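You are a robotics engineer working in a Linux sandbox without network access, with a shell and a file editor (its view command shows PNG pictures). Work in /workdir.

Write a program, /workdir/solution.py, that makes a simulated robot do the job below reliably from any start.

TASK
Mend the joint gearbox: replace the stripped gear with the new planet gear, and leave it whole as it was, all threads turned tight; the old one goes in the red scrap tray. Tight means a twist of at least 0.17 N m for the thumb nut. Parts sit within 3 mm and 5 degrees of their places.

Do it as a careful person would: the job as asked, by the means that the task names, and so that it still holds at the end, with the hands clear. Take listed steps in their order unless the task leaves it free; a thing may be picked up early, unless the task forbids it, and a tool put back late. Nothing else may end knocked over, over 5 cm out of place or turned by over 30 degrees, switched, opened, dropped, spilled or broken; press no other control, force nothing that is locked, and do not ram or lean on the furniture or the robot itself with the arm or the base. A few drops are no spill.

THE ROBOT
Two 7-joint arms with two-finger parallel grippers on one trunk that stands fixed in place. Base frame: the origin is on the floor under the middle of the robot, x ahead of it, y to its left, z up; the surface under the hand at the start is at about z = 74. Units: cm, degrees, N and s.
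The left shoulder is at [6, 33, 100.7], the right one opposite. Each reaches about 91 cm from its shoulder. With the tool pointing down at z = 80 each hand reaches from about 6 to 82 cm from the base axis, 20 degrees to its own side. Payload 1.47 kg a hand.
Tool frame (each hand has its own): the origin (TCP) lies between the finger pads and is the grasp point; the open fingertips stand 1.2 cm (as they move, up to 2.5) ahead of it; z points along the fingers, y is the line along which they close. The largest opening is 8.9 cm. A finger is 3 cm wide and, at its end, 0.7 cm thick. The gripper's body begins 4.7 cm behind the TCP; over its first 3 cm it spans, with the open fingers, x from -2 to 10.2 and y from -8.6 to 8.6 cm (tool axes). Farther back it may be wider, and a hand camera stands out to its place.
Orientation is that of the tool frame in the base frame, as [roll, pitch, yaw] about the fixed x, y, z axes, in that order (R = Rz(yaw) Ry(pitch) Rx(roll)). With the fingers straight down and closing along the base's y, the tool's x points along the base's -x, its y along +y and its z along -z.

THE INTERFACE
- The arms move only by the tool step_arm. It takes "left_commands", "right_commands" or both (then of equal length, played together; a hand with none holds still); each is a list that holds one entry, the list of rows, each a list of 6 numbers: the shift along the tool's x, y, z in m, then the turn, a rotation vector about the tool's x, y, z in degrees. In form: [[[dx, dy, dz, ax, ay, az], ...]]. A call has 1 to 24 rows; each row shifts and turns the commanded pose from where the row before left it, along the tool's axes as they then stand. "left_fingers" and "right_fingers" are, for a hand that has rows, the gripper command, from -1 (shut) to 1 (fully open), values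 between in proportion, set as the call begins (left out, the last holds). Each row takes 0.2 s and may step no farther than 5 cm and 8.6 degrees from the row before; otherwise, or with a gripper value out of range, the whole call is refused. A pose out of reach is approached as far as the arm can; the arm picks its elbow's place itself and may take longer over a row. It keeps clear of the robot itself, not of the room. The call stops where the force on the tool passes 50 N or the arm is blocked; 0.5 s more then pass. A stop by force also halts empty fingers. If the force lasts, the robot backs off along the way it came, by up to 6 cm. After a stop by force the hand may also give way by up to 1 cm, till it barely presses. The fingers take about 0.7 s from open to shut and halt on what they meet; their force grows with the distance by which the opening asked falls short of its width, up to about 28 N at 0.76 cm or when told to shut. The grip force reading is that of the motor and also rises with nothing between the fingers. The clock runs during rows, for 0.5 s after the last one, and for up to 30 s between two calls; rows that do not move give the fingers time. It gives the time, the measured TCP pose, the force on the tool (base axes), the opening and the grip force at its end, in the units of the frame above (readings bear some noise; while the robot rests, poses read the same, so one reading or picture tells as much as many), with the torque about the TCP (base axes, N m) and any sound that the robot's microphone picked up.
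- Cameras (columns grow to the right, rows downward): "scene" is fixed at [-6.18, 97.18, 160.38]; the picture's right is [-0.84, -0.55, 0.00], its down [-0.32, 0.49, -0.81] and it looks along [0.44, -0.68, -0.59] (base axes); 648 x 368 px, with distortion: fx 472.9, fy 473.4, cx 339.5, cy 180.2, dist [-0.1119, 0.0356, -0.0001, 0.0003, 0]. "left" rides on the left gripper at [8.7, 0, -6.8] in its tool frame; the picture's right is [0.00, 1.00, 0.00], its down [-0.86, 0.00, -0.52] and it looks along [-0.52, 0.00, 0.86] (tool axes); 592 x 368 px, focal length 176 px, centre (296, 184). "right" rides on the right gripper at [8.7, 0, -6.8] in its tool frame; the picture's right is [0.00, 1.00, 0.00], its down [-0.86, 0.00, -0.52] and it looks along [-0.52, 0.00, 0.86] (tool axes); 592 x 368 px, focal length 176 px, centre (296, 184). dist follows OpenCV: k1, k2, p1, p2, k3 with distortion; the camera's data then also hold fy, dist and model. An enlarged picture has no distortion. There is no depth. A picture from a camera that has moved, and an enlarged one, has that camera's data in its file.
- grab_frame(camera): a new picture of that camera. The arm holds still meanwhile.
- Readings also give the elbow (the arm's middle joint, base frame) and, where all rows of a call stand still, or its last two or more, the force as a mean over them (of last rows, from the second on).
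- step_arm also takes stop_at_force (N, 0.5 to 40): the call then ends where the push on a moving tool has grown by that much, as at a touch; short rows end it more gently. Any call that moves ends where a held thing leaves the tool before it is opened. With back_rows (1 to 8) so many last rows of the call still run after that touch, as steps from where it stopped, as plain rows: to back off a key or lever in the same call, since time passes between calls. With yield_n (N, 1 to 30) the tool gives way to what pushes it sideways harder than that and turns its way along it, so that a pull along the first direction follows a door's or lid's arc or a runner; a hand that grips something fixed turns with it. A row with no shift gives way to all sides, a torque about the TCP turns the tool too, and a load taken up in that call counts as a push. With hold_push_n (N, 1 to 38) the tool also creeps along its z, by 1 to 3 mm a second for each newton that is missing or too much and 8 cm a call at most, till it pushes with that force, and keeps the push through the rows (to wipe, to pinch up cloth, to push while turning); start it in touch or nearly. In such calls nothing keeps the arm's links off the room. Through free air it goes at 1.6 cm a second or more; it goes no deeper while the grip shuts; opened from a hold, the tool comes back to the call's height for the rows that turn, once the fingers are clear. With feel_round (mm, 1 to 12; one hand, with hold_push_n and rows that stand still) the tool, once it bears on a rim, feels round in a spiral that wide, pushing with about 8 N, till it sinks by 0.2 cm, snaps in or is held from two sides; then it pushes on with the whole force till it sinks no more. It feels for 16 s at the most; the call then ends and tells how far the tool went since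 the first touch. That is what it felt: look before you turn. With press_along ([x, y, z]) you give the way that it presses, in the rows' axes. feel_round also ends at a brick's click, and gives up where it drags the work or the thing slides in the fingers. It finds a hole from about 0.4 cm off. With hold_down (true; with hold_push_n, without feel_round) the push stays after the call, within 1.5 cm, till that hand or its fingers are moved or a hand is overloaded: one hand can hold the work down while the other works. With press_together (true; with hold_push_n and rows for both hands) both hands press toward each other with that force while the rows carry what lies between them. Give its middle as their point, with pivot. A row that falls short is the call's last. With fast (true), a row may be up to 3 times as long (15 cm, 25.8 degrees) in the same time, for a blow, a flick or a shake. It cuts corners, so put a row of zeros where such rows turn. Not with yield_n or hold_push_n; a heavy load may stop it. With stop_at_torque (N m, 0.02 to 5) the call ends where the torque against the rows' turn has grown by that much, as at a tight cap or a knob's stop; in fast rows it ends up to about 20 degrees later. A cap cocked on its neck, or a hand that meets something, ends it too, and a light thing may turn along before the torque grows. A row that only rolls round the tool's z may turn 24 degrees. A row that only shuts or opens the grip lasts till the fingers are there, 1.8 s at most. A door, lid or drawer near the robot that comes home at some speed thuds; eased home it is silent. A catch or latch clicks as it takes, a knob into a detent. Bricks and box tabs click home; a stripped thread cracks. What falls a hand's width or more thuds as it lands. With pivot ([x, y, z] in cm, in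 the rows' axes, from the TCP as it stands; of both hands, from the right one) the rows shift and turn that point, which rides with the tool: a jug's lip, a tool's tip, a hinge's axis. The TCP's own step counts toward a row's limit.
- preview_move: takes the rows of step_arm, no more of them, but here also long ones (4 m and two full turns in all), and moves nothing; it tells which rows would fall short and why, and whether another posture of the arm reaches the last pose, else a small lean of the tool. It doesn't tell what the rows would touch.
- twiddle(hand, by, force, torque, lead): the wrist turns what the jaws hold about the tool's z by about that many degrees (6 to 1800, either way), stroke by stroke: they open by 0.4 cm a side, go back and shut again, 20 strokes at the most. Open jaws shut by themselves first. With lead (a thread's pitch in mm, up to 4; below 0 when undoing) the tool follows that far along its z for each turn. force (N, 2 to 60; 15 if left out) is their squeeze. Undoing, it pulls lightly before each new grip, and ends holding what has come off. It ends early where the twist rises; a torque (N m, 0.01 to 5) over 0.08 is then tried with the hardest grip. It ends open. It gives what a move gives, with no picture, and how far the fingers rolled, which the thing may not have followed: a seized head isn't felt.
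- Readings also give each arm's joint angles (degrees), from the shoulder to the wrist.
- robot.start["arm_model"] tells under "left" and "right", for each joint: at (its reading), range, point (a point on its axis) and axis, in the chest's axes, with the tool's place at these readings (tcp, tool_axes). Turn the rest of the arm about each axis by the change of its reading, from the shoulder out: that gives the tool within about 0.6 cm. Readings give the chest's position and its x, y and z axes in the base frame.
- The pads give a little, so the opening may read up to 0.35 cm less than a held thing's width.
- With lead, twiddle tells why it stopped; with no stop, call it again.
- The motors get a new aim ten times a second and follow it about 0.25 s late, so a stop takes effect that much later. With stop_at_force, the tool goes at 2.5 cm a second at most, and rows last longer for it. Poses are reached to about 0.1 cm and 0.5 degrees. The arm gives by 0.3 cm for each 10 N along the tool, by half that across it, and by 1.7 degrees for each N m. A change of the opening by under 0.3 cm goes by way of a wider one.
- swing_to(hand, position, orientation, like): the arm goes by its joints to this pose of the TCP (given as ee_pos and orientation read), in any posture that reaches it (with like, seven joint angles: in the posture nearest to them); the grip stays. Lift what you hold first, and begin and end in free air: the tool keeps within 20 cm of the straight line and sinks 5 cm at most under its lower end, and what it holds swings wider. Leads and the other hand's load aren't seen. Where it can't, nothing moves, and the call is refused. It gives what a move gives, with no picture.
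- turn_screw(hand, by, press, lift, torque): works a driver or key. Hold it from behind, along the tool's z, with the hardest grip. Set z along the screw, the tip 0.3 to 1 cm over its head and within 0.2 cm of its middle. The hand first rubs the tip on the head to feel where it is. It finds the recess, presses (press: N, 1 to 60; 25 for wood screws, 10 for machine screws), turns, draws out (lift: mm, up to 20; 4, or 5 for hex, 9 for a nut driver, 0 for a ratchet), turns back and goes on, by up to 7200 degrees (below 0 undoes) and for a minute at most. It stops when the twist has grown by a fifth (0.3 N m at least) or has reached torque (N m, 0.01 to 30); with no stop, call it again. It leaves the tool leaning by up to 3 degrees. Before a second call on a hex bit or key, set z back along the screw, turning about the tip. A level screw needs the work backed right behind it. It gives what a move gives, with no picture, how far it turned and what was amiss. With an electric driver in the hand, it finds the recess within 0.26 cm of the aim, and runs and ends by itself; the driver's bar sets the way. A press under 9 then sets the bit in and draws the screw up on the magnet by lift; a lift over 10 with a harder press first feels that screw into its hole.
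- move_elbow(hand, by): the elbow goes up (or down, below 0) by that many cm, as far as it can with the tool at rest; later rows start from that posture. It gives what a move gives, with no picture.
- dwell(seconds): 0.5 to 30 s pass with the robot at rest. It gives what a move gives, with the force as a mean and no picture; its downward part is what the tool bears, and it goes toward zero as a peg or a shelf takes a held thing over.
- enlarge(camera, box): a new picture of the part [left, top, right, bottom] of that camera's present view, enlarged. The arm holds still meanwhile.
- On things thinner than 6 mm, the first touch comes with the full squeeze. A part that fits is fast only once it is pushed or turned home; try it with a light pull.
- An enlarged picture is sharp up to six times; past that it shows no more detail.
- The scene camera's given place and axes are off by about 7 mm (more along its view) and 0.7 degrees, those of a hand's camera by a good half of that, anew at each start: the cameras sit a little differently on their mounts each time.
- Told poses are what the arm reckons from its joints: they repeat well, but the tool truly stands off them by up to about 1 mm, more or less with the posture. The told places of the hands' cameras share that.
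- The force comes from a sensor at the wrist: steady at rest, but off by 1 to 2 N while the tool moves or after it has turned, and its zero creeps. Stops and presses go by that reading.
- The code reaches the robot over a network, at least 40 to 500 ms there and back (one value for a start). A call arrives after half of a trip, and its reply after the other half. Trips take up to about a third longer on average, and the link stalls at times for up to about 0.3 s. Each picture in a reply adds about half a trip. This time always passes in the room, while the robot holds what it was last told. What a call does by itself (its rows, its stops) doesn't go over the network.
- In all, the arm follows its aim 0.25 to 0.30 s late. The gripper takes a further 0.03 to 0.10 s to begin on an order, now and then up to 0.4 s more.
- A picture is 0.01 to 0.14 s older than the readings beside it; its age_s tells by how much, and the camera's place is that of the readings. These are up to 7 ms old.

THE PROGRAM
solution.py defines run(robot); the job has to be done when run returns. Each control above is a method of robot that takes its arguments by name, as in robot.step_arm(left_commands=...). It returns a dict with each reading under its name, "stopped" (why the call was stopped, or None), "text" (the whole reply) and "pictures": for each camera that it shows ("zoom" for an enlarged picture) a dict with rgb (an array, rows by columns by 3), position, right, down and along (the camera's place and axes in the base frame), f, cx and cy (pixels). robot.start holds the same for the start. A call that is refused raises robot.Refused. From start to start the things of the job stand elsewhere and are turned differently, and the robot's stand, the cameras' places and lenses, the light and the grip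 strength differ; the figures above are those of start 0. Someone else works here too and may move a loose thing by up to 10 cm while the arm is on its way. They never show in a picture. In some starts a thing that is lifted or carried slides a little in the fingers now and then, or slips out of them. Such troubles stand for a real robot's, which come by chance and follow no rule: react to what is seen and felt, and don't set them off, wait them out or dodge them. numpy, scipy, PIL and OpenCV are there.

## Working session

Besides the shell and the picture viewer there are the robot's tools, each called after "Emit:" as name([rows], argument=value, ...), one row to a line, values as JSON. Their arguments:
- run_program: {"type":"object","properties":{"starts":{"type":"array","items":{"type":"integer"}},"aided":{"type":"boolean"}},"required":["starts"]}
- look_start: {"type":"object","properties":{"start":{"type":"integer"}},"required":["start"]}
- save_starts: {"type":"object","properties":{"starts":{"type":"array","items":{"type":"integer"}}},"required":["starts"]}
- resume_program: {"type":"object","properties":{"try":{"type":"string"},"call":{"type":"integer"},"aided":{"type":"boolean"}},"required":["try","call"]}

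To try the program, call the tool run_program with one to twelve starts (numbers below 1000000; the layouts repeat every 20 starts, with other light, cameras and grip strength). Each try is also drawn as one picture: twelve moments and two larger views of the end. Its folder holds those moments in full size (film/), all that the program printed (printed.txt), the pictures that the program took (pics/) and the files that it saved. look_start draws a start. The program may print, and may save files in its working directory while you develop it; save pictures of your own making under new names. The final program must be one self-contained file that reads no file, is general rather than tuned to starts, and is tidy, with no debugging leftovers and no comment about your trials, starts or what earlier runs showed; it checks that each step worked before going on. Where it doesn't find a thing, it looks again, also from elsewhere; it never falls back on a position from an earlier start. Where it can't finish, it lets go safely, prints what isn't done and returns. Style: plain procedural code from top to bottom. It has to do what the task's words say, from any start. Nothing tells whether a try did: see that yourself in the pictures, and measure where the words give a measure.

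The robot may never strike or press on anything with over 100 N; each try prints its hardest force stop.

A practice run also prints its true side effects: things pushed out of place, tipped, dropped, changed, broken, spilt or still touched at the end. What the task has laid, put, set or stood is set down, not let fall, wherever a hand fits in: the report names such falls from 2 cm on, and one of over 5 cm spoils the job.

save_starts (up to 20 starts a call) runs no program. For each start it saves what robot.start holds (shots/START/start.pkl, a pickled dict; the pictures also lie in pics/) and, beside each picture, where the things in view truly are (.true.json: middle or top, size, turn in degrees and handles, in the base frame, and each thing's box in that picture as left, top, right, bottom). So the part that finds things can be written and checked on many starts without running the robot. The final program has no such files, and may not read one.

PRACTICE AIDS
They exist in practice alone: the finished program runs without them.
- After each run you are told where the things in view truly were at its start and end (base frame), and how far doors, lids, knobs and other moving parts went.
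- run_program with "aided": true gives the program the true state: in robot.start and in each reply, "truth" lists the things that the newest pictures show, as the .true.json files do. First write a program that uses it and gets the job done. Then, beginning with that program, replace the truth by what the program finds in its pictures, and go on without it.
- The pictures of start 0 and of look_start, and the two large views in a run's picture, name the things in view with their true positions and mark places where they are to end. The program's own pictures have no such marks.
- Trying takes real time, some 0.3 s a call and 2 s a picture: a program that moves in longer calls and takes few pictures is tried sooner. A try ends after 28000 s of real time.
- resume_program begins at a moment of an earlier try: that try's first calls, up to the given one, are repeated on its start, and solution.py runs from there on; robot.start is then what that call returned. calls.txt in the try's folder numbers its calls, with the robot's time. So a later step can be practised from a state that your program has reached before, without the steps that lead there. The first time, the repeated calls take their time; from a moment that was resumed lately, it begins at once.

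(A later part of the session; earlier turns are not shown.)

View /tmp/m_scene0.png

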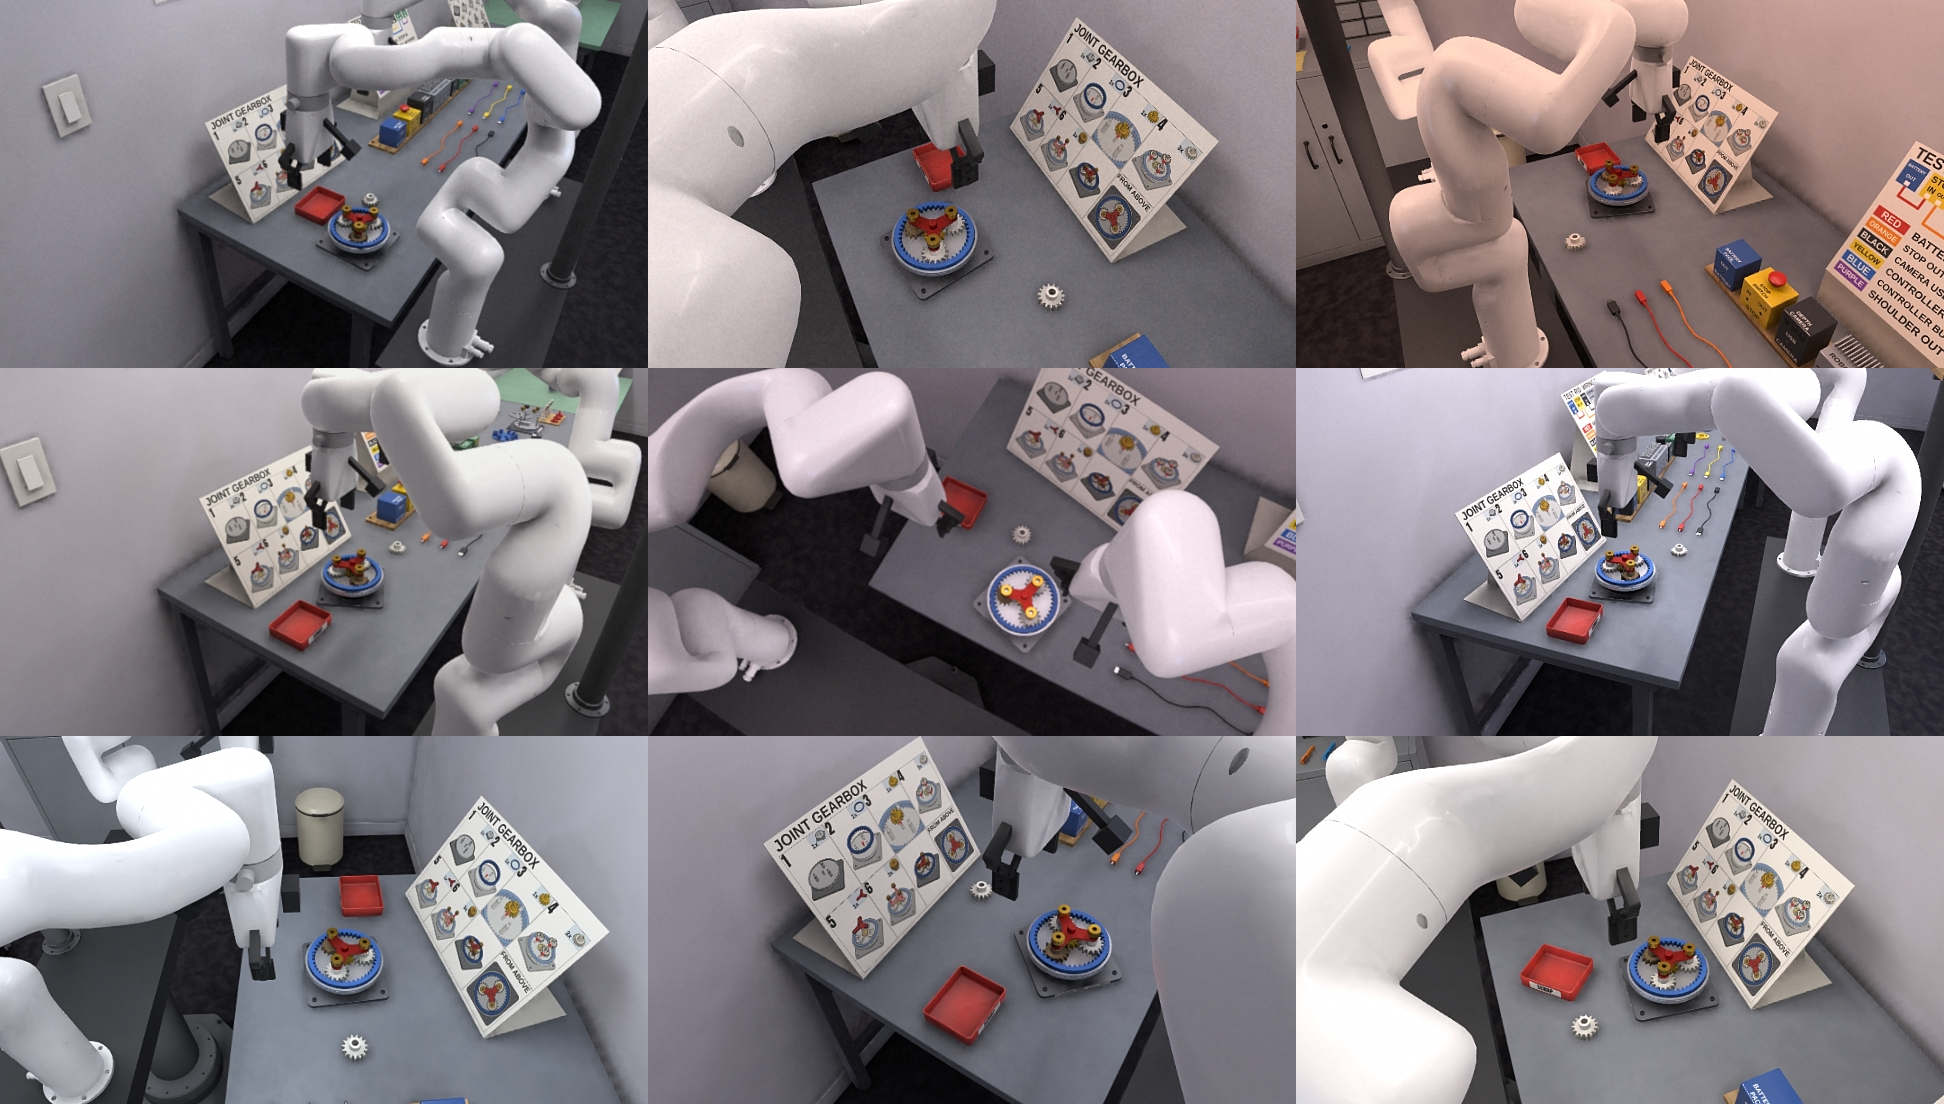

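View /tmp/m_right0.png

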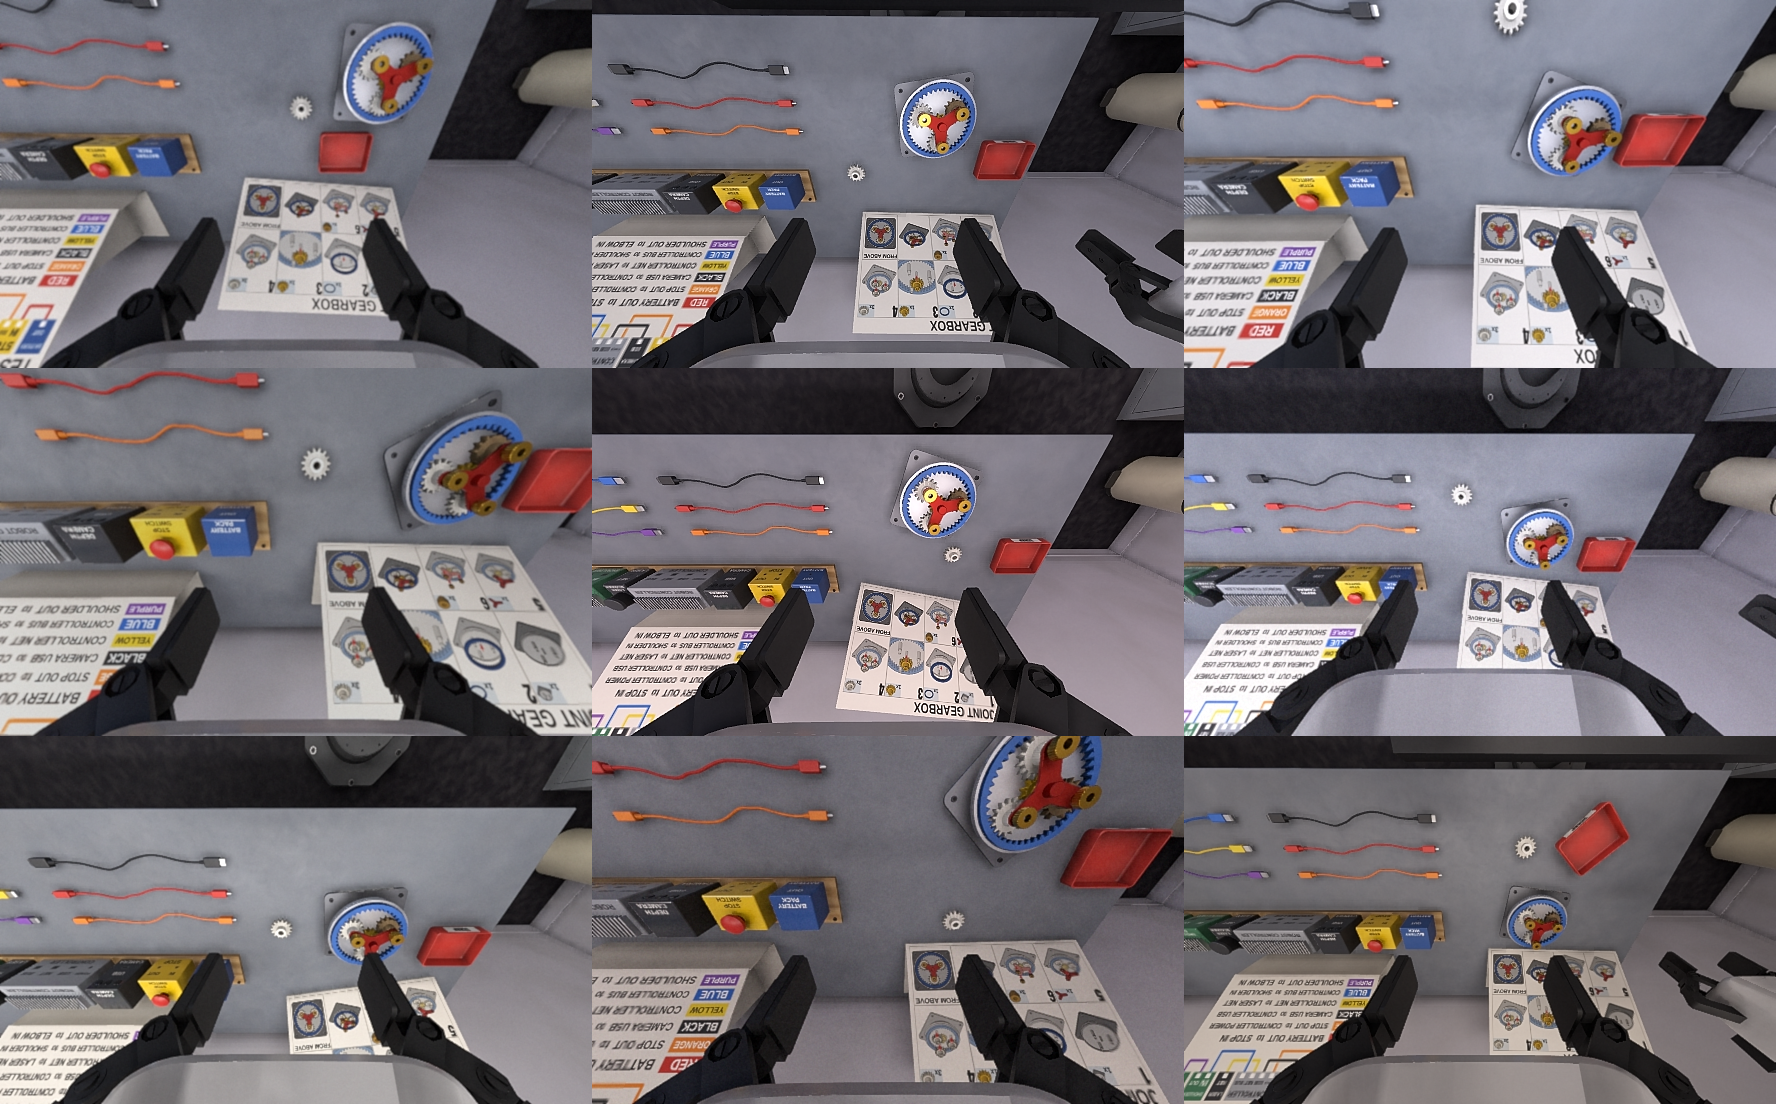

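```bash
cd /workdir; cat > cams.py <<'E'
import pickle,numpy as np
from scipy.spatial.transform import Rotation as Rot
np.set_printoptions(precision=3,suppress=True)
for s in range(20):
    d=pickle.load(open(f'shots/{s}/start.pkl','rb'))
    for c in ['right','left']:
        R=Rot.from_euler('xyz',d[c+'_orientation'],degrees=True).as_matrix();p=np.array(d[c+'_ee_pos'])
        P=d['pictures'][c]
        print(s,c,R.T@(np.array(P['position'])-p),R.T@np.array(P['along']),P['f'],P['rgb'].shape,P.get('dist'),d[c+'_joint angles'])
E
python3 cams.py
cat > solution.py <<'E'
import numpy as np, pickle
from scipy.spatial.transform import Rotation as Rot
S={}
def down(yaw):
    return Rot.from_euler('xyz',[180,0,180+yaw],degrees=True).as_matrix()
def pose(h):
    r=S['r']
    return np.array(r[h+'_ee_pos']),Rot.from_euler('xyz',r[h+'_orientation'],degrees=True).as_matrix()
def move(robot,h,p,R,**kw):
    p0,R0=pose(h)
    rv=Rot.from_matrix(R0.T@R).as_rotvec(degrees=True)
    n=int(max(np.linalg.norm(p-p0)/4,np.linalg.norm(rv)/8))+1
    rows=[];Rc=R0
    for i in range(n):
        rows.append(list(Rc.T@(p-p0)/n/100)+list(rv/n))
        Rc=Rc@Rot.from_rotvec(rv/n,degrees=True).as_matrix()
    for i in range(0,n,24):
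        S['r']=robot.step_arm(**{h+'_commands':[rows[i:i+24]]},**kw)
    return S['r']
def proj(P,x):
    d=np.array(x)-P['position']
    return np.array([P['cx']+P['f']*(d@P['right'])/(d@P['along']),P['cy']+P['f']*(d@P['down'])/(d@P['along'])])
def zoom(robot,h,x,rad):
    P=S['r']['pictures'][h]
    u=proj(P,x); r=rad*P['f']/((np.array(x)-P['position'])@P['along'])
    z=robot.enlarge(camera=h,box=[int(u[0]-r),int(u[1]-r),int(u[0]+r),int(u[1]+r)])
    print(z['text'],{k:(v if k!='rgb' else v.shape) for k,v in z['pictures']['zoom'].items()}, z.keys())
def run(robot):
    S['r']=robot.start
    T={}
    for t in robot.start['truth']: T.setdefault(t['name'],[]).append(t)
    c=np.array(T['ring gear'][0]['centre'])
    r=move(robot,'left',np.array([35,45,110.]),down(0))
    print(r['text'],r.keys(),r['pictures'].keys())
    r=move(robot,'right',np.array([50,4,112.]),down(0))
    zoom(robot,'right',[73,5.9,87.3],20)
    r=move(robot,'right',c+[3,0,12],down(0))
    zoom(robot,'right',c,9)
    for t in T['thumb nut']: zoom(robot,'right',t['centre'],3)
    r=move(robot,'right',c+[-6,0,8],down(0))
    zoom(robot,'right',c+[0,0,2],7)
    g=[np.array(t['centre']) for t in T['planet gear'] if t['centre'][2]<77][0]
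    r=move(robot,'right',g+[3,0,14],down(0))
    r=move(robot,'right',g+[3,0,7],down(0))
    zoom(robot,'right',g,3.3)
    r=move(robot,'right',g+[-4,0,5],down(0))
    zoom(robot,'right',g,3.3)
E
```

```text
0 right [ 8.65  -0.015 -6.77 ] [-0.517 -0.001  0.856] 175.6 (368, 592, 3) None [27.7, 9.0, 12.7, 83.4, -2.0, 87.8, -139.6]
0 left [ 8.598 -0.007 -6.715] [-0.517 -0.001  0.856] 175.6 (368, 592, 3) None [-64.4, -41.4, 40.8, 124.7, 25.8, 89.2, 148.0]
1 right [ 8.71  -0.005 -6.8  ] [-0.517  0.     0.856] 175.6 (368, 592, 3) None [57.3, -24.8, -19.7, 115.6, -8.2, 87.9, -140.3]
1 left [ 8.73 -0.02 -6.74] [-0.516  0.     0.856] 175.6 (368, 592, 3) None [45.4, -10.6, -17.1, 115.1, -3.2, 75.1, -150.6]
2 right [ 8.67   0.034 -6.77 ] [-0.516 -0.     0.856] 175.6 (368, 592, 3) None [83.4, -19.2, -49.9, 116.5, -15.1, 76.8, -141.5]
2 left [ 8.73   0.035 -6.73 ] [-0.517 -0.     0.856] 175.6 (368, 592, 3) None [71.6, -27.9, -55.0, 118.2, -22.9, 79.5, -155.6]
3 right [ 8.648  0.03  -6.805] [-0.517 -0.001  0.856] 175.6 (368, 592, 3) None [100.8, -24.7, -85.3, 106.7, -25.4, 76.7, -157.8]
3 left [ 8.72  0.05 -6.72] [-0.518 -0.001  0.855] 175.6 (368, 592, 3) None [27.4, -6.2, 2.0, 109.4, 0.2, 76.7, -150.7]
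4 right [ 8.66   0.005 -6.78 ] [-0.517 -0.     0.856] 175.6 (368, 592, 3) None [75.2, -42.1, -40.5, 119.9, -26.0, 94.1, -139.3]
4 left [ 8.71  -0.025 -6.73 ] [-0.516  0.     0.857] 175.6 (368, 592, 3) None [36.9, -9.3, 3.1, 107.7, 0.6, 81.6, -140.1]
5 right [ 8.52   0.025 -6.51 ] [-0.517  0.001  0.856] 175.6 (368, 592, 3) None [76.8, -38.6, -42.3, 119.2, -24.8, 91.3, -139.2]
5 left [ 8.72  0.03 -6.68] [-0.517  0.001  0.856] 175.6 (368, 592, 3) None [27.6, -5.0, 2.6, 109.2, 0.2, 75.8, -149.8]
6 right [ 8.63  0.01 -6.8 ] [-0.516 -0.001  0.856] 175.6 (368, 592, 3) None [86.7, -45.7, -57.7, 126.3, -37.4, 84.0, -136.5]
6 left [ 8.7    0.065 -6.71 ] [-0.517 -0.003  0.856] 175.6 (368, 592, 3) None [33.2, -11.0, 5.6, 111.1, 1.1, 79.8, -141.5]
7 right [ 8.61 -0.03 -6.77] [-0.517  0.001  0.856] 175.6 (368, 592, 3) None [69.1, -24.5, -55.9, 119.4, -20.7, 75.8, -158.9]
7 left [ 8.62  0.06 -6.71] [-0.517  0.001  0.856] 175.6 (368, 592, 3) None [42.2, -13.1, -3.8, 107.9, -0.9, 85.2, -141.5]
8 right [ 8.628 -0.023 -6.795] [-0.517  0.001  0.856] 175.6 (368, 592, 3) None [74.5, -52.4, -37.2, 121.1, -29.4, 102.9, -137.7]
8 left [ 8.63  0.06 -6.74] [-0.518  0.002  0.856] 175.6 (368, 592, 3) None [26.0, 3.0, 9.4, 109.9, -0.5, 67.2, -144.5]
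9 right [ 8.67  -0.032 -6.79 ] [-0.517 -0.     0.856] 175.6 (368, 592, 3) None [91.4, -42.0, -60.4, 123.7, -36.1, 82.2, -135.5]
9 left [ 8.62  -0.065 -6.72 ] [-0.517 -0.001  0.856] 175.6 (368, 592, 3) None [38.9, -16.9, -14.3, 116.9, -4.2, 79.5, -154.0]
10 right [ 8.7    0.025 -6.8  ] [-0.518 -0.     0.856] 175.6 (368, 592, 3) None [66.5, -41.4, -51.6, 129.9, -31.7, 80.5, -151.0]
10 left [ 8.7   -0.015 -6.74 ] [-0.518 -0.     0.856] 175.6 (368, 592, 3) None [28.8, -3.3, 2.7, 108.7, 0.2, 74.6, -148.6]
11 right [ 8.648 -0.03  -6.795] [-0.517 -0.001  0.856] 175.6 (368, 592, 3) None [36.9, -7.2, -8.0, 116.7, -1.1, 70.3, -150.6]
11 left [ 8.608 -0.005 -6.745] [-0.517 -0.001  0.856] 175.6 (368, 592, 3) None [53.4, -31.0, -40.5, 123.2, -19.8, 81.8, -159.8]
12 right [ 8.65  0.03 -6.78] [-0.517  0.001  0.856] 175.6 (368, 592, 3) None [64.6, -28.9, -25.4, 118.8, -11.9, 87.8, -137.5]
12 left [ 8.68  0.   -6.72] [-0.518  0.     0.855] 175.6 (368, 592, 3) None [61.0, -30.3, -23.0, 118.6, -11.3, 89.6, -139.1]
13 right [ 8.68 -0.03 -6.78] [-0.517  0.001  0.856] 175.6 (368, 592, 3) None [96.1, -39.5, -55.6, 110.6, -31.7, 93.7, -134.6]
13 left [ 8.64  -0.055 -6.7  ] [-0.517 -0.     0.856] 175.6 (368, 592, 3) None [28.3, -4.0, 2.6, 110.1, 0.2, 73.9, -149.1]
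14 right [ 8.648 -0.008 -6.795] [-0.516 -0.001  0.857] 175.6 (368, 592, 3) None [-62.2, -36.0, 31.3, 122.0, 17.9, 89.8, 143.9]
14 left [ 8.6   0.03 -6.72] [-0.516 -0.001  0.857] 175.6 (368, 592, 3) None [24.1, 5.4, 13.8, 91.7, -1.3, 83.1, -141.9]
15 right [ 8.63  0.   -6.79] [-0.517  0.001  0.856] 175.6 (368, 592, 3) None [57.3, -22.6, -19.4, 118.5, -7.4, 83.0, -139.8]
15 left [ 8.607  0.024 -6.74 ] [-0.517  0.001  0.856] 175.6 (368, 592, 3) None [84.1, -36.2, -48.2, 120.5, -26.5, 86.0, -135.9]
16 right [ 8.648  0.05  -6.815] [-0.516 -0.002  0.856] 175.6 (368, 592, 3) None [57.6, -10.6, -27.7, 114.2, -5.1, 75.2, -148.4]
16 left [ 8.74  0.01 -6.74] [-0.516 -0.001  0.856] 175.6 (368, 592, 3) None [56.0, -26.5, -19.2, 118.5, -8.4, 86.7, -140.8]
17 right [ 8.63   0.025 -6.8  ] [-0.517  0.     0.856] 175.6 (368, 592, 3) None [75.4, -41.5, -40.9, 120.1, -25.8, 93.3, -139.2]
17 left [ 8.62  0.04 -6.7 ] [-0.518  0.001  0.856] 175.6 (368, 592, 3) None [27.1, -6.5, 1.9, 115.0, 0.2, 71.5, -151.1]
18 right [ 8.628  0.04  -6.805] [-0.517 -0.001  0.856] 175.6 (368, 592, 3) None [59.0, -27.3, -21.3, 117.6, -9.6, 88.0, -139.7]
18 left [ 8.66  0.09 -6.72] [-0.517 -0.001  0.856] 175.6 (368, 592, 3) None [47.8, -8.5, -18.7, 117.8, -2.8, 70.2, -149.7]
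19 right [ 8.71 -0.01 -6.82] [-0.518 -0.     0.855] 175.6 (368, 592, 3) None [-64.3, -38.1, 49.1, 122.9, 27.9, 84.9, 155.3]
19 left [ 8.68  -0.085 -6.72 ] [-0.518  0.     0.856] 175.6 (368, 592, 3) None [42.6, -5.8, -0.3, 101.9, 0.0, 83.9, -137.6]
```

Emit:
run_program(starts=[0], aided=true)

```text
start 0: the program crashed; ended at 3 s after 2 calls; force stops 0; side effects: none; picture: runs/002_start0/film.png
truly, at the start (base frame, cm): joint motor middle [38.3, 16.8, 78.2], turned -92.0 degrees; ring gear middle [38.3, 16.8, 78.9], turned -2.0 degrees; sun gear middle [38.3, 16.8, 79.6], turned -92.0 degrees; planet gear middle [42.4, 16.7, 79.6], turned -2.0 degrees; planet gear middle [43.9, 0.9, 75.3], turned 56.0 degrees; planet gear middle [36.1, 13.4, 79.6], turned -122.0 degrees; keeper plate middle [39.3, 16.8, 81.9], turned -92.0 degrees; thumb nut middle [42.3, 16.7, 82.4], turned -92.0 degrees; thumb nut middle [36.4, 20.4, 82.4], turned -92.0 degrees; thumb nut middle [36.1, 13.4, 82.4], turned -92.0 degrees; stripped gear middle [36.4, 20.4, 79.6], turned 118.0 degrees; red scrap tray top [54.1, 11.7, 74.4], turned 91.0 degrees; scrap tray middle [54.1, 11.7, 75.5], turned 91.0 degrees; gearbox leaflet middle [73.2, 5.9, 87.3], turned -95.0 degrees; orange plug middle [39.4, -26.9, 74.7], turned 0.0 degrees
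truly, at the end (base frame, cm): joint motor middle [38.3, 16.8, 78.2], turned -92.0 degrees; ring gear middle [38.3, 16.8, 78.9], turned -2.0 degrees; sun gear middle [38.3, 16.8, 79.6], turned -92.0 degrees; planet gear middle [42.4, 16.7, 79.6], turned -2.0 degrees; planet gear middle [43.9, 0.9, 75.3], turned 56.0 degrees; planet gear middle [36.1, 13.4, 79.6], turned -122.0 degrees; keeper plate middle [39.3, 16.8, 81.9], turned -92.0 degrees; thumb nut middle [42.3, 16.7, 82.4], turned -92.0 degrees; thumb nut middle [36.4, 20.4, 82.4], turned -92.0 degrees; thumb nut middle [36.1, 13.4, 82.4], turned -92.0 degrees; stripped gear middle [36.4, 20.4, 79.6], turned 118.0 degrees; red scrap tray top [54.1, 11.7, 74.4], turned 91.0 degrees; gearbox leaflet middle [73.2, 5.9, 87.3], turned -95.0 degrees; scrap tray middle [54.1, 11.7, 75.5], turned 91.0 degrees
time_s: 1.3
left_ee_pos: [34.96, 45.03, 110.02]
left_orientation: [-179.8, 0.2, 179.9]
left_wrist_force: [0.2, 0.0, 0.1]
left_moment: [0.0, 0.03, -0.01]
left_gripper_width: 8.88
left_finger_force: 0.1
left_joint angles: [-67.2, -38.4, 29.5, 123.2, 18.1, 91.4, 137.1]
left_elbow: [2.7, 18.5, 126.5]
right_ee_pos: [46.31, -0.49, 110.62]
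right_orientation: [180.0, 0.0, 179.9]
right_wrist_force: [0.0, 0.0, 0.0]
right_moment: [0.0, -0.02, -0.01]
right_gripper_width: 8.88
right_finger_force: 0.1
right_joint angles: [27.7, 9.0, 12.7, 83.4, -2.0, 87.8, -139.6]
right_elbow: [14.01, -27.51, 128.81]
left joints allow a turn about the tool's z of: [360.0, -100.0]
chest position: [-0.01, -0.0, 100.71]
chest axes: [[1.0, 0.0, -0.0001], [0.0, 1.0, 0.0], [0.0001, 0.0, 1.0]] dict_keys(['stopped', 'text', 'time_s', 'left_ee_pos', 'left_orientation', 'left_wrist_force', 'left_moment', 'left_gripper_width', 'left_finger_force', 'left_joint angles', 'left_elbow', 'right_ee_pos', 'right_orientation', 'right_wrist_force', 'right_moment', 'right_gripper_width', 'right_finger_force', 'right_joint angles', 'right_elbow', "left joints allow a turn about the tool's z of", 'chest position', 'chest axes', 'truth', 'pictures']) dict_keys([])
Traceback (most recent call last):
  File "solution.py", line 36, in run
    zoom(robot,'right',[73,5.9,87.3],20)
    ~~~~^^^^^^^^^^^^^^^^^^^^^^^^^^^^^^^^
  File "solution.py", line 24, in zoom
    P=S['r']['pictures'][h]
      ~~~~~~~~~~~~~~~~~~^^^
KeyError: 'right'
```

```bash
cd /workdir; sed -i "s/P=S\['r'\]\['pictures'\]\[h\]/P=robot.grab_frame(camera=h)['pictures'][h]/" solution.py
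```

```text
(no output)
```

Emit:
run_program(starts=[0], aided=true)

```text
start 0: the program ran to its end; ended at 17 s after 23 calls; force stops 0; side effects: none; picture: runs/003_start0/film.png
truly, at the start (base frame, cm): joint motor middle [38.3, 16.8, 78.2], turned -92.0 degrees; ring gear middle [38.3, 16.8, 78.9], turned -2.0 degrees; sun gear middle [38.3, 16.8, 79.6], turned -92.0 degrees; planet gear middle [42.4, 16.7, 79.6], turned -2.0 degrees; planet gear middle [43.9, 0.9, 75.3], turned 56.0 degrees; planet gear middle [36.1, 13.4, 79.6], turned -122.0 degrees; keeper plate middle [39.3, 16.8, 81.9], turned -92.0 degrees; thumb nut middle [42.3, 16.7, 82.4], turned -92.0 degrees; thumb nut middle [36.4, 20.4, 82.4], turned -92.0 degrees; thumb nut middle [36.1, 13.4, 82.4], turned -92.0 degrees; stripped gear middle [36.4, 20.4, 79.6], turned 118.0 degrees; red scrap tray top [54.1, 11.7, 74.4], turned 91.0 degrees; scrap tray middle [54.1, 11.7, 75.5], turned 91.0 degrees; gearbox leaflet middle [73.2, 5.9, 87.3], turned -95.0 degrees; orange plug middle [39.4, -26.9, 74.7], turned 0.0 degrees
truly, at the end (base frame, cm): joint motor middle [38.3, 16.8, 78.2], turned -92.0 degrees; ring gear middle [38.3, 16.8, 78.9], turned -2.0 degrees; sun gear middle [38.3, 16.8, 79.6], turned -92.0 degrees; planet gear middle [42.4, 16.7, 79.6], turned -2.0 degrees; planet gear middle [43.9, 0.9, 75.3], turned 56.0 degrees; planet gear middle [36.1, 13.4, 79.6], turned -122.0 degrees; keeper plate middle [39.3, 16.8, 81.9], turned -92.0 degrees; thumb nut middle [42.3, 16.7, 82.4], turned -92.0 degrees; thumb nut middle [36.4, 20.4, 82.4], turned -92.0 degrees; thumb nut middle [36.1, 13.4, 82.4], turned -92.0 degrees; stripped gear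 middle [36.4, 20.4, 79.6], turned 118.0 degrees; red scrap tray top [54.1, 11.7, 74.4], turned 91.0 degrees; scrap tray middle [54.1, 11.7, 75.5], turned 91.0 degrees; orange plug middle [39.4, -26.9, 74.7], turned 0.0 degrees; red plug middle [33.2, -26.9, 74.7], turned 0.0 degrees; gearbox leaflet middle [73.2, 5.9, 87.3], turned -95.0 degrees
ed', 'text', '2.22 times; it has an f, cx and cy of its own', 'truth', 'pictures'])
6.35 times; it has an f, cx and cy of its own {'position': array([32.67, 16.78, 97.75]), 'right': array([ 0.0031,  1.    , -0.001 ]), 'down': array([ 0.8558, -0.0022,  0.5172]), 'along': array([ 0.5172, -0.0025, -0.8558]), 'f': 1114.2, 'cx': 302.3, 'cy': 171.3, 'age_s': 0.037, 'rgb': (368, 592, 3)} dict_keys(['stopped', 'text', '6.35 times; it has an f, cx and cy of its own', 'truth', 'pictures'])
5.26 times; it has an f, cx and cy of its own {'position': array([32.67, 16.77, 97.75]), 'right': array([ 0.0031,  1.    , -0.001 ]), 'down': array([ 0.8558, -0.0022,  0.5172]), 'along': array([ 0.5172, -0.0025, -0.8558]), 'f': 923.2, 'cx': 75.2, 'cy': 478.4, 'age_s': 0.034, 'rgb': (368, 592, 3)} dict_keys(['stopped', 'text', '5.26 times; it has an f, cx and cy of its own', 'truth', 'pictures'])
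5.18 times; it has an f, cx and cy of its own {'position': array([32.67, 16.77, 97.75]), 'right': array([ 0.0031,  1.    , -0.001 ]), 'down': array([ 0.8558, -0.0021,  0.5172]), 'along': array([ 0.5172, -0.0025, -0.8558]), 'f': 910.2, 'cx': 503.3, 'cy': 492.4, 'age_s': 0.03, 'rgb': (368, 592, 3)} dict_keys(['stopped', 'text', '5.18 times; it has an f, cx and cy of its own', 'truth', 'pictures'])
2.77 times; it has an f, cx and cy of its own {'position': array([23.67, 16.69, 93.71]), 'right': array([-0.0021,  1.    , -0.0015]), 'down': array([0.8555, 0.0026, 0.5179]), 'along': array([ 5.179e-01, -3.000e-04, -8.554e-01]), 'f': 485.9, 'cx': 294.6, 'cy': 30.4, 'age_s': 0.041, 'rgb': (368, 592, 3)} dict_keys(['stopped', 'text', '2.77 times; it has an f, cx and cy of its own', 'truth', 'pictures'])
4.66 times; it has an f, cx and cy of its own {'position': array([38.29,  0.89, 89.1 ]), 'right': array([ 5.8e-03,  1.0e+00, -7.0e-04]), 'down': array([ 0.8545, -0.0047,  0.5195]), 'along': array([ 0.5195, -0.0036, -0.8545]), 'f': 818.0, 'cx': 296.0, 'cy': 316.8, 'age_s': 0.021, 'rgb': (368, 592, 3)} dict_keys(['stopped', 'text', '4.66 times; it has an f, cx and cy of its own', 'truth', 'pictures'])
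5.26 times; it has an f, cx and cy of its own {'position': array([31.2 ,  0.89, 87.05]), 'right': array([-5.0e-04,  1.0e+00, -1.2e-03]), 'down': array([0.8555, 0.0011, 0.5177]), 'along': array([ 5.177e-01, -8.000e-04, -8.555e-01]), 'f': 923.2, 'cx': 296.0, 'cy': -78.9, 'age_s': 0.038, 'rgb': (368, 592, 3)} dict_keys(['stopped', 'text', '5.26 times; it has an f, cx and cy of its own', 'truth', 'pictures'])
```

```bash
cd /workdir; ls runs/003_start0 runs/003_start0/pics; cat runs/003_start0/calls.txt | cut -c1-200; grep -v "^\(left\|right\|chest\)" runs/003_start0/printed.txt | cut -c1-200 | head; cat > mont.py <<'E'
import sys,numpy as np
from PIL import Image, ImageDraw
out=sys.argv[1]; nc=int(sys.argv[2]); fs=sys.argv[3:]
ims=[Image.open(f).convert('RGB') for f in fs]
w=max(i.width for i in ims);h=max(i.height for i in ims)
M=Image.new('RGB',(w*nc,h*((len(ims)+nc-1)//nc)))
for k,(i,f) in enumerate(zip(ims,fs)):
    ImageDraw.Draw(i).text((2,2),f[-34:],fill=(0,255,0))
    M.paste(i,(w*(k%nc),h*(k//nc)))
if M.width>1800: M=M.resize((1800,M.height*1800//M.width),Image.LANCZOS)
M.save(out)
E
python3 mont.py /tmp/a.png 3 runs/003_start0/pics/*zoom*.png
```

```text
runs/003_start0:
calls.txt
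film
film.png
pics
printed.txt
solution.py

runs/003_start0/pics:
000_left.json
000_left.png
000_right.json
000_right.png
000_scene.json
000_scene.png
003_right.json
003_right.png
004_zoom.json
004_zoom.png
007_right.json
007_right.png
008_zoom.json
008_zoom.png
009_right.json
009_right.png
010_zoom.json
010_zoom.png
011_right.json
011_right.png
012_zoom.json
012_zoom.png
013_right.json
013_right.png
014_zoom.json
014_zoom.png
016_right.json
016_right.png
017_zoom.json
017_zoom.png
021_right.json
021_right.png
022_zoom.json
022_zoom.png
024_right.json
024_right.png
025_zoom.json
025_zoom.png
1 1.3 s step_arm
2 2.5 s step_arm
3 2.8 s grab_frame
4 3.1 s enlarge
5 6.1 s step_arm
6 6.3 s grab_frame
7 6.6 s enlarge
8 6.9 s grab_frame
9 7.2 s enlarge
10 7.5 s grab_frame
11 7.9 s enlarge
12 8.2 s grab_frame
13 8.5 s enlarge
14 9.9 s step_arm
15 10.2 s grab_frame
16 10.5 s enlarge
17 12.5 s step_arm
18 13.8 s step_arm
19 14.0 s grab_frame
20 14.3 s enlarge
21 16.3 s step_arm
22 16.5 s grab_frame
23 16.8 s enlarge
time_s: 1.3
2.26 times; it has an f, cx and cy of its own {'position': array([ 41.32,   4.  , 118.75]), 'right': array([ 3.2e-03,  1.0e+00, -8.0e-04]), 'down': array([ 0.8561, -0.0024,  0.5168]), 'along': array([
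2.22 times; it has an f, cx and cy of its own {'position': array([32.67, 16.77, 97.75]), 'right': array([ 0.0031,  1.    , -0.001 ]), 'down': array([ 0.8558, -0.0021,  0.5172]), 'along': array([ 0.517
6.35 times; it has an f, cx and cy of its own {'position': array([32.67, 16.78, 97.75]), 'right': array([ 0.0031,  1.    , -0.001 ]), 'down': array([ 0.8558, -0.0022,  0.5172]), 'along': array([ 0.517
5.26 times; it has an f, cx and cy of its own {'position': array([32.67, 16.77, 97.75]), 'right': array([ 0.0031,  1.    , -0.001 ]), 'down': array([ 0.8558, -0.0022,  0.5172]), 'along': array([ 0.517
5.18 times; it has an f, cx and cy of its own {'position': array([32.67, 16.77, 97.75]), 'right': array([ 0.0031,  1.    , -0.001 ]), 'down': array([ 0.8558, -0.0021,  0.5172]), 'along': array([ 0.517
2.77 times; it has an f, cx and cy of its own {'position': array([23.67, 16.69, 93.71]), 'right': array([-0.0021,  1.    , -0.0015]), 'down': array([0.8555, 0.0026, 0.5179]), 'along': array([ 5.179e-0
4.66 times; it has an f, cx and cy of its own {'position': array([38.29,  0.89, 89.1 ]), 'right': array([ 5.8e-03,  1.0e+00, -7.0e-04]), 'down': array([ 0.8545, -0.0047,  0.5195]), 'along': array([ 0.
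5.26 times; it has an f, cx and cy of its own {'position': array([31.2 ,  0.89, 87.05]), 'right': array([-5.0e-04,  1.0e+00, -1.2e-03]), 'down': array([0.8555, 0.0011, 0.5177]), 'along': array([ 5.177
```

View /tmp/a.png

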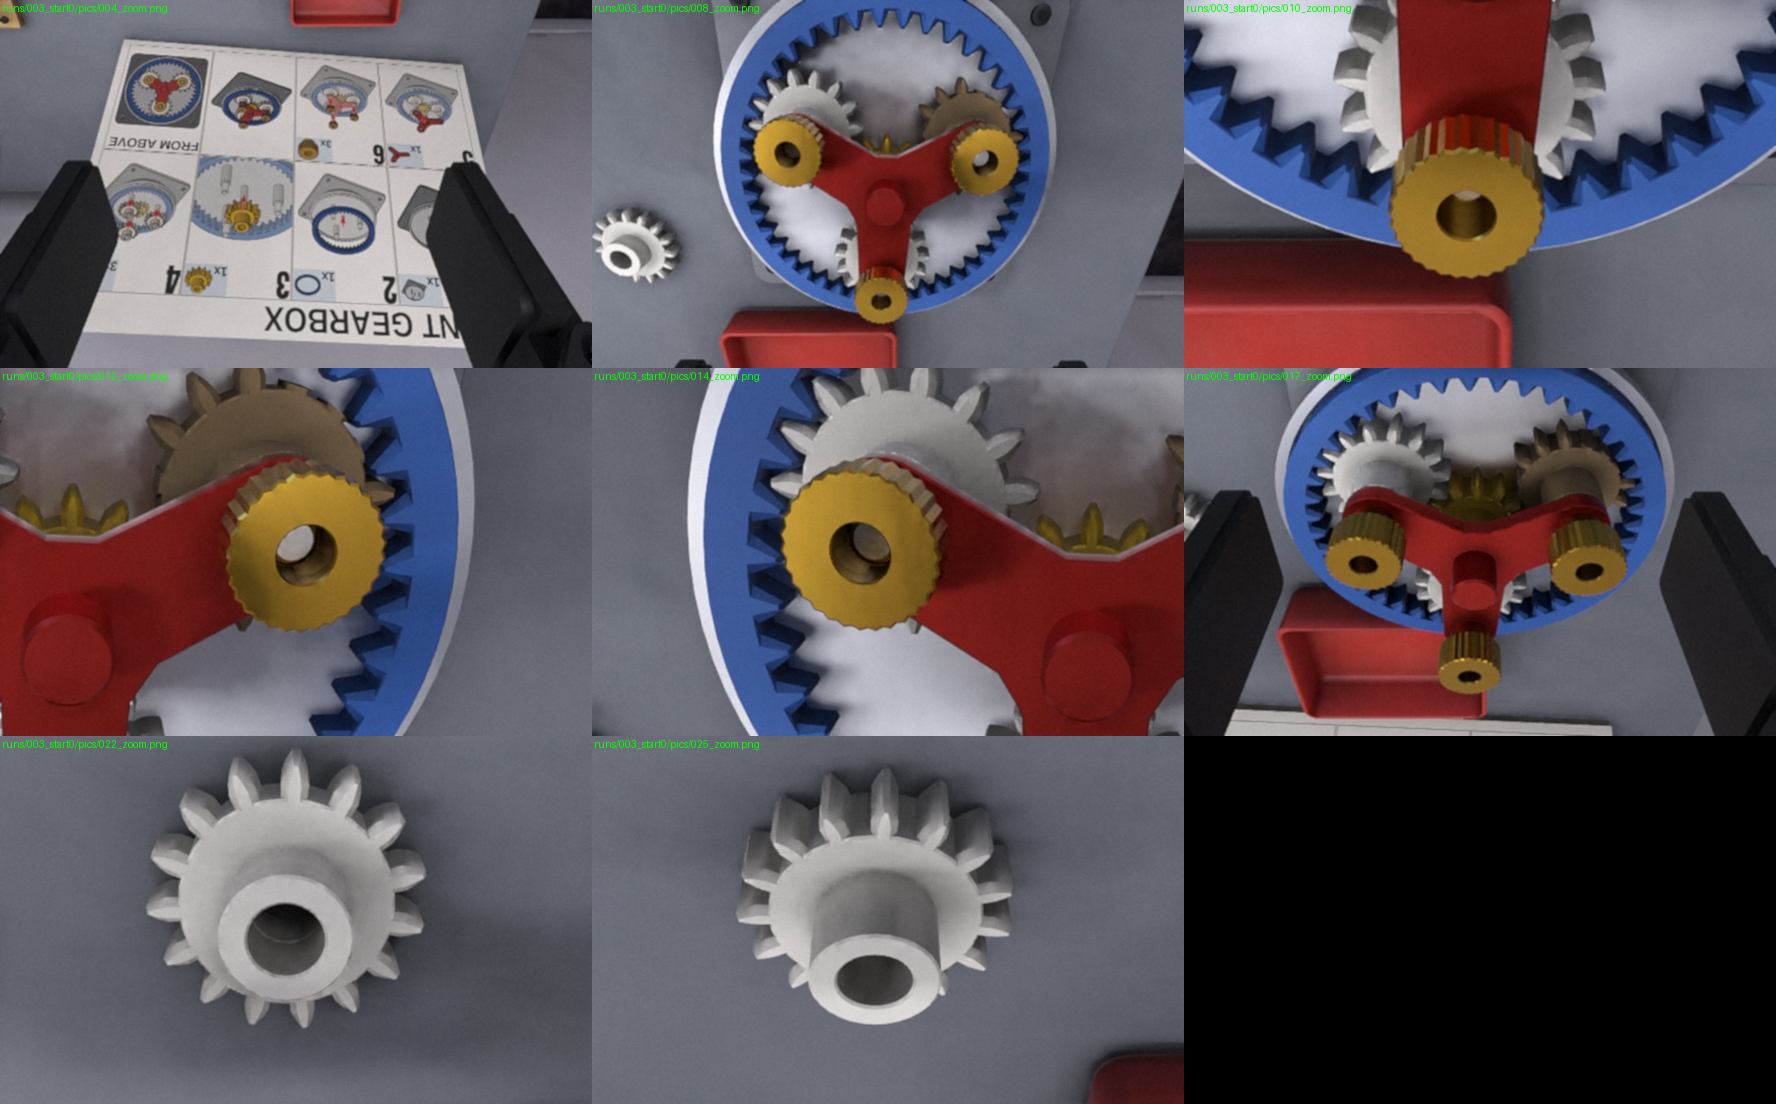

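```bash
cd /workdir; mkdir -p dev; cat > dev/lib0.py <<'E'
import numpy as np, pickle, os
from scipy.spatial.transform import Rotation as Rot
np.set_printoptions(precision=3,suppress=True,linewidth=150)
S={}
def down(yaw):
    return Rot.from_euler('xyz',[180,0,180+yaw],degrees=True).as_matrix()
def pose(h):
    r=S['r']
    return np.array(r[h+'_ee_pos']),Rot.from_euler('xyz',r[h+'_orientation'],degrees=True).as_matrix()
def show(h,tag=''):
    r=S['r']
    extra=[l for l in r['text'].split('\n') if not l.startswith(('left_','right_','chest','time_s'))]
    print(tag,r['time_s'],r[h+'_ee_pos'],r[h+'_orientation'],'F',r[h+'_wrist_force'],'M',r[h+'_moment'],'w',r[h+'_gripper_width'],r[h+'_finger_force'],r['stopped'],extra)
def move(robot,h,p,R,step=4,w=None,tag='',**kw):
    p=np.array(p,float)
    p0,R0=pose(h)
    rv=Rot.from_matrix(R0.T@R).as_rotvec(degrees=True)
    n=int(max(np.linalg.norm(p-p0)/step,np.linalg.norm(rv)/8))+1
    rows=[];Rc=R0
    for i in range(n):
        rows.append(list(Rc.T@(p-p0)/n/100)+list(rv/n))
        Rc=Rc@Rot.from_rotvec(rv/n,degrees=True).as_matrix()
    if w is not None: kw[h+'_fingers']=w/8.88*2-1
    for i in range(0,n,24):
        S['r']=robot.step_arm(**{h+'_commands':[rows[i:i+24]]},**kw)
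        if S['r']['stopped']: break
    show(h,tag+str(p))
    return S['r']
def grip(robot,h,w):
    S['r']=robot.step_arm(**{h+'_commands':[[[0]*6]*2],h+'_fingers':w/8.88*2-1})
    show(h,'grip')
def proj(P,x):
    d=np.array(x)-P['position']
    return np.array([P['cx']+P['f']*(d@P['right'])/(d@P['along']),P['cy']+P['f']*(d@P['down'])/(d@P['along'])])
def zoom(robot,h,x,rad):
    p,R=pose(h)
    P=dict(position=p+R@[8.66,0,-6.78],right=R@[0,1,0],down=R@[-.856,0,-.517],along=R@[-.517,0,.856],f=175.6,cx=296,cy=184)
    u=proj(P,x); r=rad*P['f']/((np.array(x)-P['position'])@P['along'])
    z=robot.enlarge(camera=h,box=[int(u[0]-r),int(u[1]-r),int(u[0]+r),int(u[1]+r)])
    return z
def truth(r):
    T={}
    for t in r['truth']: T.setdefault(t['name'],[]).append(t)
    return T
def pt(r,*names):
    for t in r['truth']:
        if t['name'] in names: print('   T',t['name'],t['centre'],t['yaw'],t['tilt'])
E
cat dev/lib0.py - > solution.py <<'E'
def run(robot):
    S['r']=robot.start
    print(os.getcwd())
    T=truth(robot.start);h='right'
    c=np.array(T['ring gear'][0]['centre'])
    r=move(robot,'left',np.array([35,45,110.]),down(0))
    move(robot,h,[33,-5,85],down(0),w=2.4)
    move(robot,h,[33,-5,78],down(0))
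    move(robot,h,[33,-5,78],down(0))
    move(robot,h,[33,-5,75],down(0),step=0.15,stop_at_force=3)
    grip(robot,h,2.4)
    move(robot,h,[33,-5,78],down(0),w=3.6)
    move(robot,h,[33,-5,75],down(0),step=0.15,stop_at_force=3)
    move(robot,h,[33,-5,90],down(0))
    n=np.array(T['thumb nut'][2]['centre'])
    move(robot,h,n+[0,0,7],down(-30))
    move(robot,h,n+[0,0,4],down(-30))
    zoom(robot,h,n,3)
    move(robot,h,n+[0,0,1.9],down(-30),step=.5,stop_at_force=5)
    move(robot,h,n+[0,0,1.9],down(-30))
    grip(robot,h,0)
    zoom(robot,h,n,3)
    for k in range(6):
        S['r']=robot.twiddle(hand=h,by=-360,force=30,lead=-1.5)
        show(h,'tw')
        pt(zoom(robot,h,n,3),'thumb nut')
        if S['r'][h+'_gripper_width']<2.6: break
E
```

```text
(no output)
```

Emit:
run_program(starts=[0], aided=true)

```text
start 0: the program ran to its end; ended at 224 s after 28 calls; force stops 0; side effects: none; picture: runs/004_start0/film.png
truly, at the start (base frame, cm): joint motor middle [38.3, 16.8, 78.2], turned -92.0 degrees; ring gear middle [38.3, 16.8, 78.9], turned -2.0 degrees; sun gear middle [38.3, 16.8, 79.6], turned -92.0 degrees; planet gear middle [42.4, 16.7, 79.6], turned -2.0 degrees; planet gear middle [43.9, 0.9, 75.3], turned 56.0 degrees; planet gear middle [36.1, 13.4, 79.6], turned -122.0 degrees; keeper plate middle [39.3, 16.8, 81.9], turned -92.0 degrees; thumb nut middle [42.3, 16.7, 82.4], turned -92.0 degrees; thumb nut middle [36.4, 20.4, 82.4], turned -92.0 degrees; thumb nut middle [36.1, 13.4, 82.4], turned -92.0 degrees; stripped gear middle [36.4, 20.4, 79.6], turned 118.0 degrees; red scrap tray top [54.1, 11.7, 74.4], turned 91.0 degrees; scrap tray middle [54.1, 11.7, 75.5], turned 91.0 degrees; gearbox leaflet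 middle [73.2, 5.9, 87.3], turned -95.0 degrees; orange plug middle [39.4, -26.9, 74.7], turned 0.0 degrees
truly, at the end (base frame, cm): joint motor middle [38.3, 16.8, 78.2], turned -92.0 degrees; ring gear middle [38.3, 16.8, 78.9], turned -2.0 degrees; sun gear middle [38.3, 16.8, 79.6], turned -92.0 degrees; planet gear middle [42.3, 16.7, 79.6], turned -2.0 degrees; planet gear middle [43.9, 0.9, 75.3], turned 56.0 degrees; planet gear middle [36.1, 13.4, 79.6], turned -122.0 degrees; keeper plate middle [39.3, 16.8, 81.9], turned -92.0 degrees; thumb nut middle [42.3, 16.7, 82.4], turned -92.0 degrees; thumb nut middle [36.4, 20.4, 82.4], turned -92.0 degrees; thumb nut middle [36.1, 13.4, 83.2], turned -92.0 degrees; stripped gear middle [36.4, 20.3, 79.6], turned 118.0 degrees; red scrap tray top [54.1, 11.7, 74.4], turned 91.0 degrees; scrap tray middle [54.1, 11.7, 75.5], turned 91.0 degrees; gearbox leaflet middle [73.2, 5.9, 87.3], turned -95.0 degrees; red plug middle [33.2, -26.9, 74.7], turned 0.0 degrees; orange plug middle [39.4, -26.9, 74.7], turned 0.0 degrees
2, -0.03, 0.01] w 3.57 0.0 None ["right joints allow a turn about the tool's z of: [300.0, -120.0]"]
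[36.1 13.4 86.4] 19.0 [36.08, 13.33, 86.55] [-179.9, 0.0, 150.2] F [0.0, 0.0, 0.7] M [-0.02, -0.02, 0.01] w 3.57 0.0 None ["right joints allow a turn about the tool's z of: [300.0, -120.0]"]
[36.1 13.4 84.3] 21.1 [36.17, 13.35, 84.16] [-179.9, 0.0, 149.7] F [0.2, -0.4, -0.1] M [0.07, 0.03, 0.0] w 3.57 0.1 None ["right joints allow a turn about the tool's z of: [300.0, -120.0]"]
[36.1 13.4 84.3] 22.0 [36.07, 13.47, 84.3] [-179.9, 0.0, 149.7] F [0.4, -0.4, 0.0] M [0.09, 0.07, 0.01] w 3.57 0.0 None ["right joints allow a turn about the tool's z of: [300.0, -120.0]"]
grip 23.3 [36.06, 13.46, 84.32] [-179.9, 0.0, 150.2] F [0.2, -0.7, 0.3] M [0.04, 0.11, -0.01] w 2.37 28.1 None ["right joints allow a turn about the tool's z of: [300.0, -120.0]"]
tw 56.5 [36.17, 13.38, 84.44] [179.9, -0.3, 149.9] F [0.2, -0.3, 0.1] M [0.08, 0.02, 0.0] w 3.57 0.1 None ['fingers rolled: -360.0', 'strokes: 4']
   T thumb nut [42.3, 16.7, 82.4] -92.0 0
   T thumb nut [36.4, 20.4, 82.4] -92.0 0
   T thumb nut [36.1, 13.4, 82.6] -94.0 0
tw 89.9 [36.19, 13.38, 84.56] [-179.8, -0.6, 150.0] F [0.4, -0.3, 0.0] M [0.06, 0.08, 0.0] w 3.57 0.1 None ['fingers rolled: -360.0', 'strokes: 4']
   T thumb nut [42.3, 16.7, 82.4] -92.0 0
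   T thumb nut [36.4, 20.4, 82.4] -92.0 0
   T thumb nut [36.1, 13.4, 82.7] -94.0 0
tw 123.3 [36.22, 13.38, 84.68] [-179.2, -0.8, 150.4] F [0.3, -0.3, 0.1] M [0.05, 0.04, -0.01] w 3.57 0.1 None ['fingers rolled: -360.0', 'strokes: 4']
   T thumb nut [42.3, 16.7, 82.4] -92.0 0
   T thumb nut [36.4, 20.4, 82.4] -92.0 0
   T thumb nut [36.1, 13.4, 82.8] -95.0 0
tw 156.5 [36.26, 13.38, 84.81] [-178.7, -0.9, 151.1] F [0.6, -0.5, 0.1] M [0.08, 0.09, 0.0] w 3.57 0.1 None ['fingers rolled: -360.0', 'strokes: 4']
   T thumb nut [42.3, 16.7, 82.4] -92.0 0
   T thumb nut [36.4, 20.4, 82.4] -92.0 0
   T thumb nut [36.1, 13.4, 82.9] -94.0 0
tw 189.7 [36.24, 13.38, 84.97] [-178.3, -1.0, 151.4] F [0.1, -0.5, 0.0] M [0.07, 0.02, 0.0] w 3.57 0.1 None ['fingers rolled: -360.0', 'strokes: 4']
   T thumb nut [42.3, 16.7, 82.4] -92.0 0
   T thumb nut [36.4, 20.4, 82.4] -92.0 0
   T thumb nut [36.1, 13.4, 83.1] -93.0 0
tw 223.2 [36.27, 13.39, 85.12] [-178.0, -0.9, 151.9] F [0.3, -0.7, 0.3] M [0.11, 0.06, 0.0] w 3.57 0.0 None ['fingers rolled: -360.0', 'strokes: 4']
   T thumb nut [42.3, 16.7, 82.4] -92.0 0
   T thumb nut [36.4, 20.4, 82.4] -92.0 0
   T thumb nut [36.1, 13.4, 83.2] -92.0 0
```

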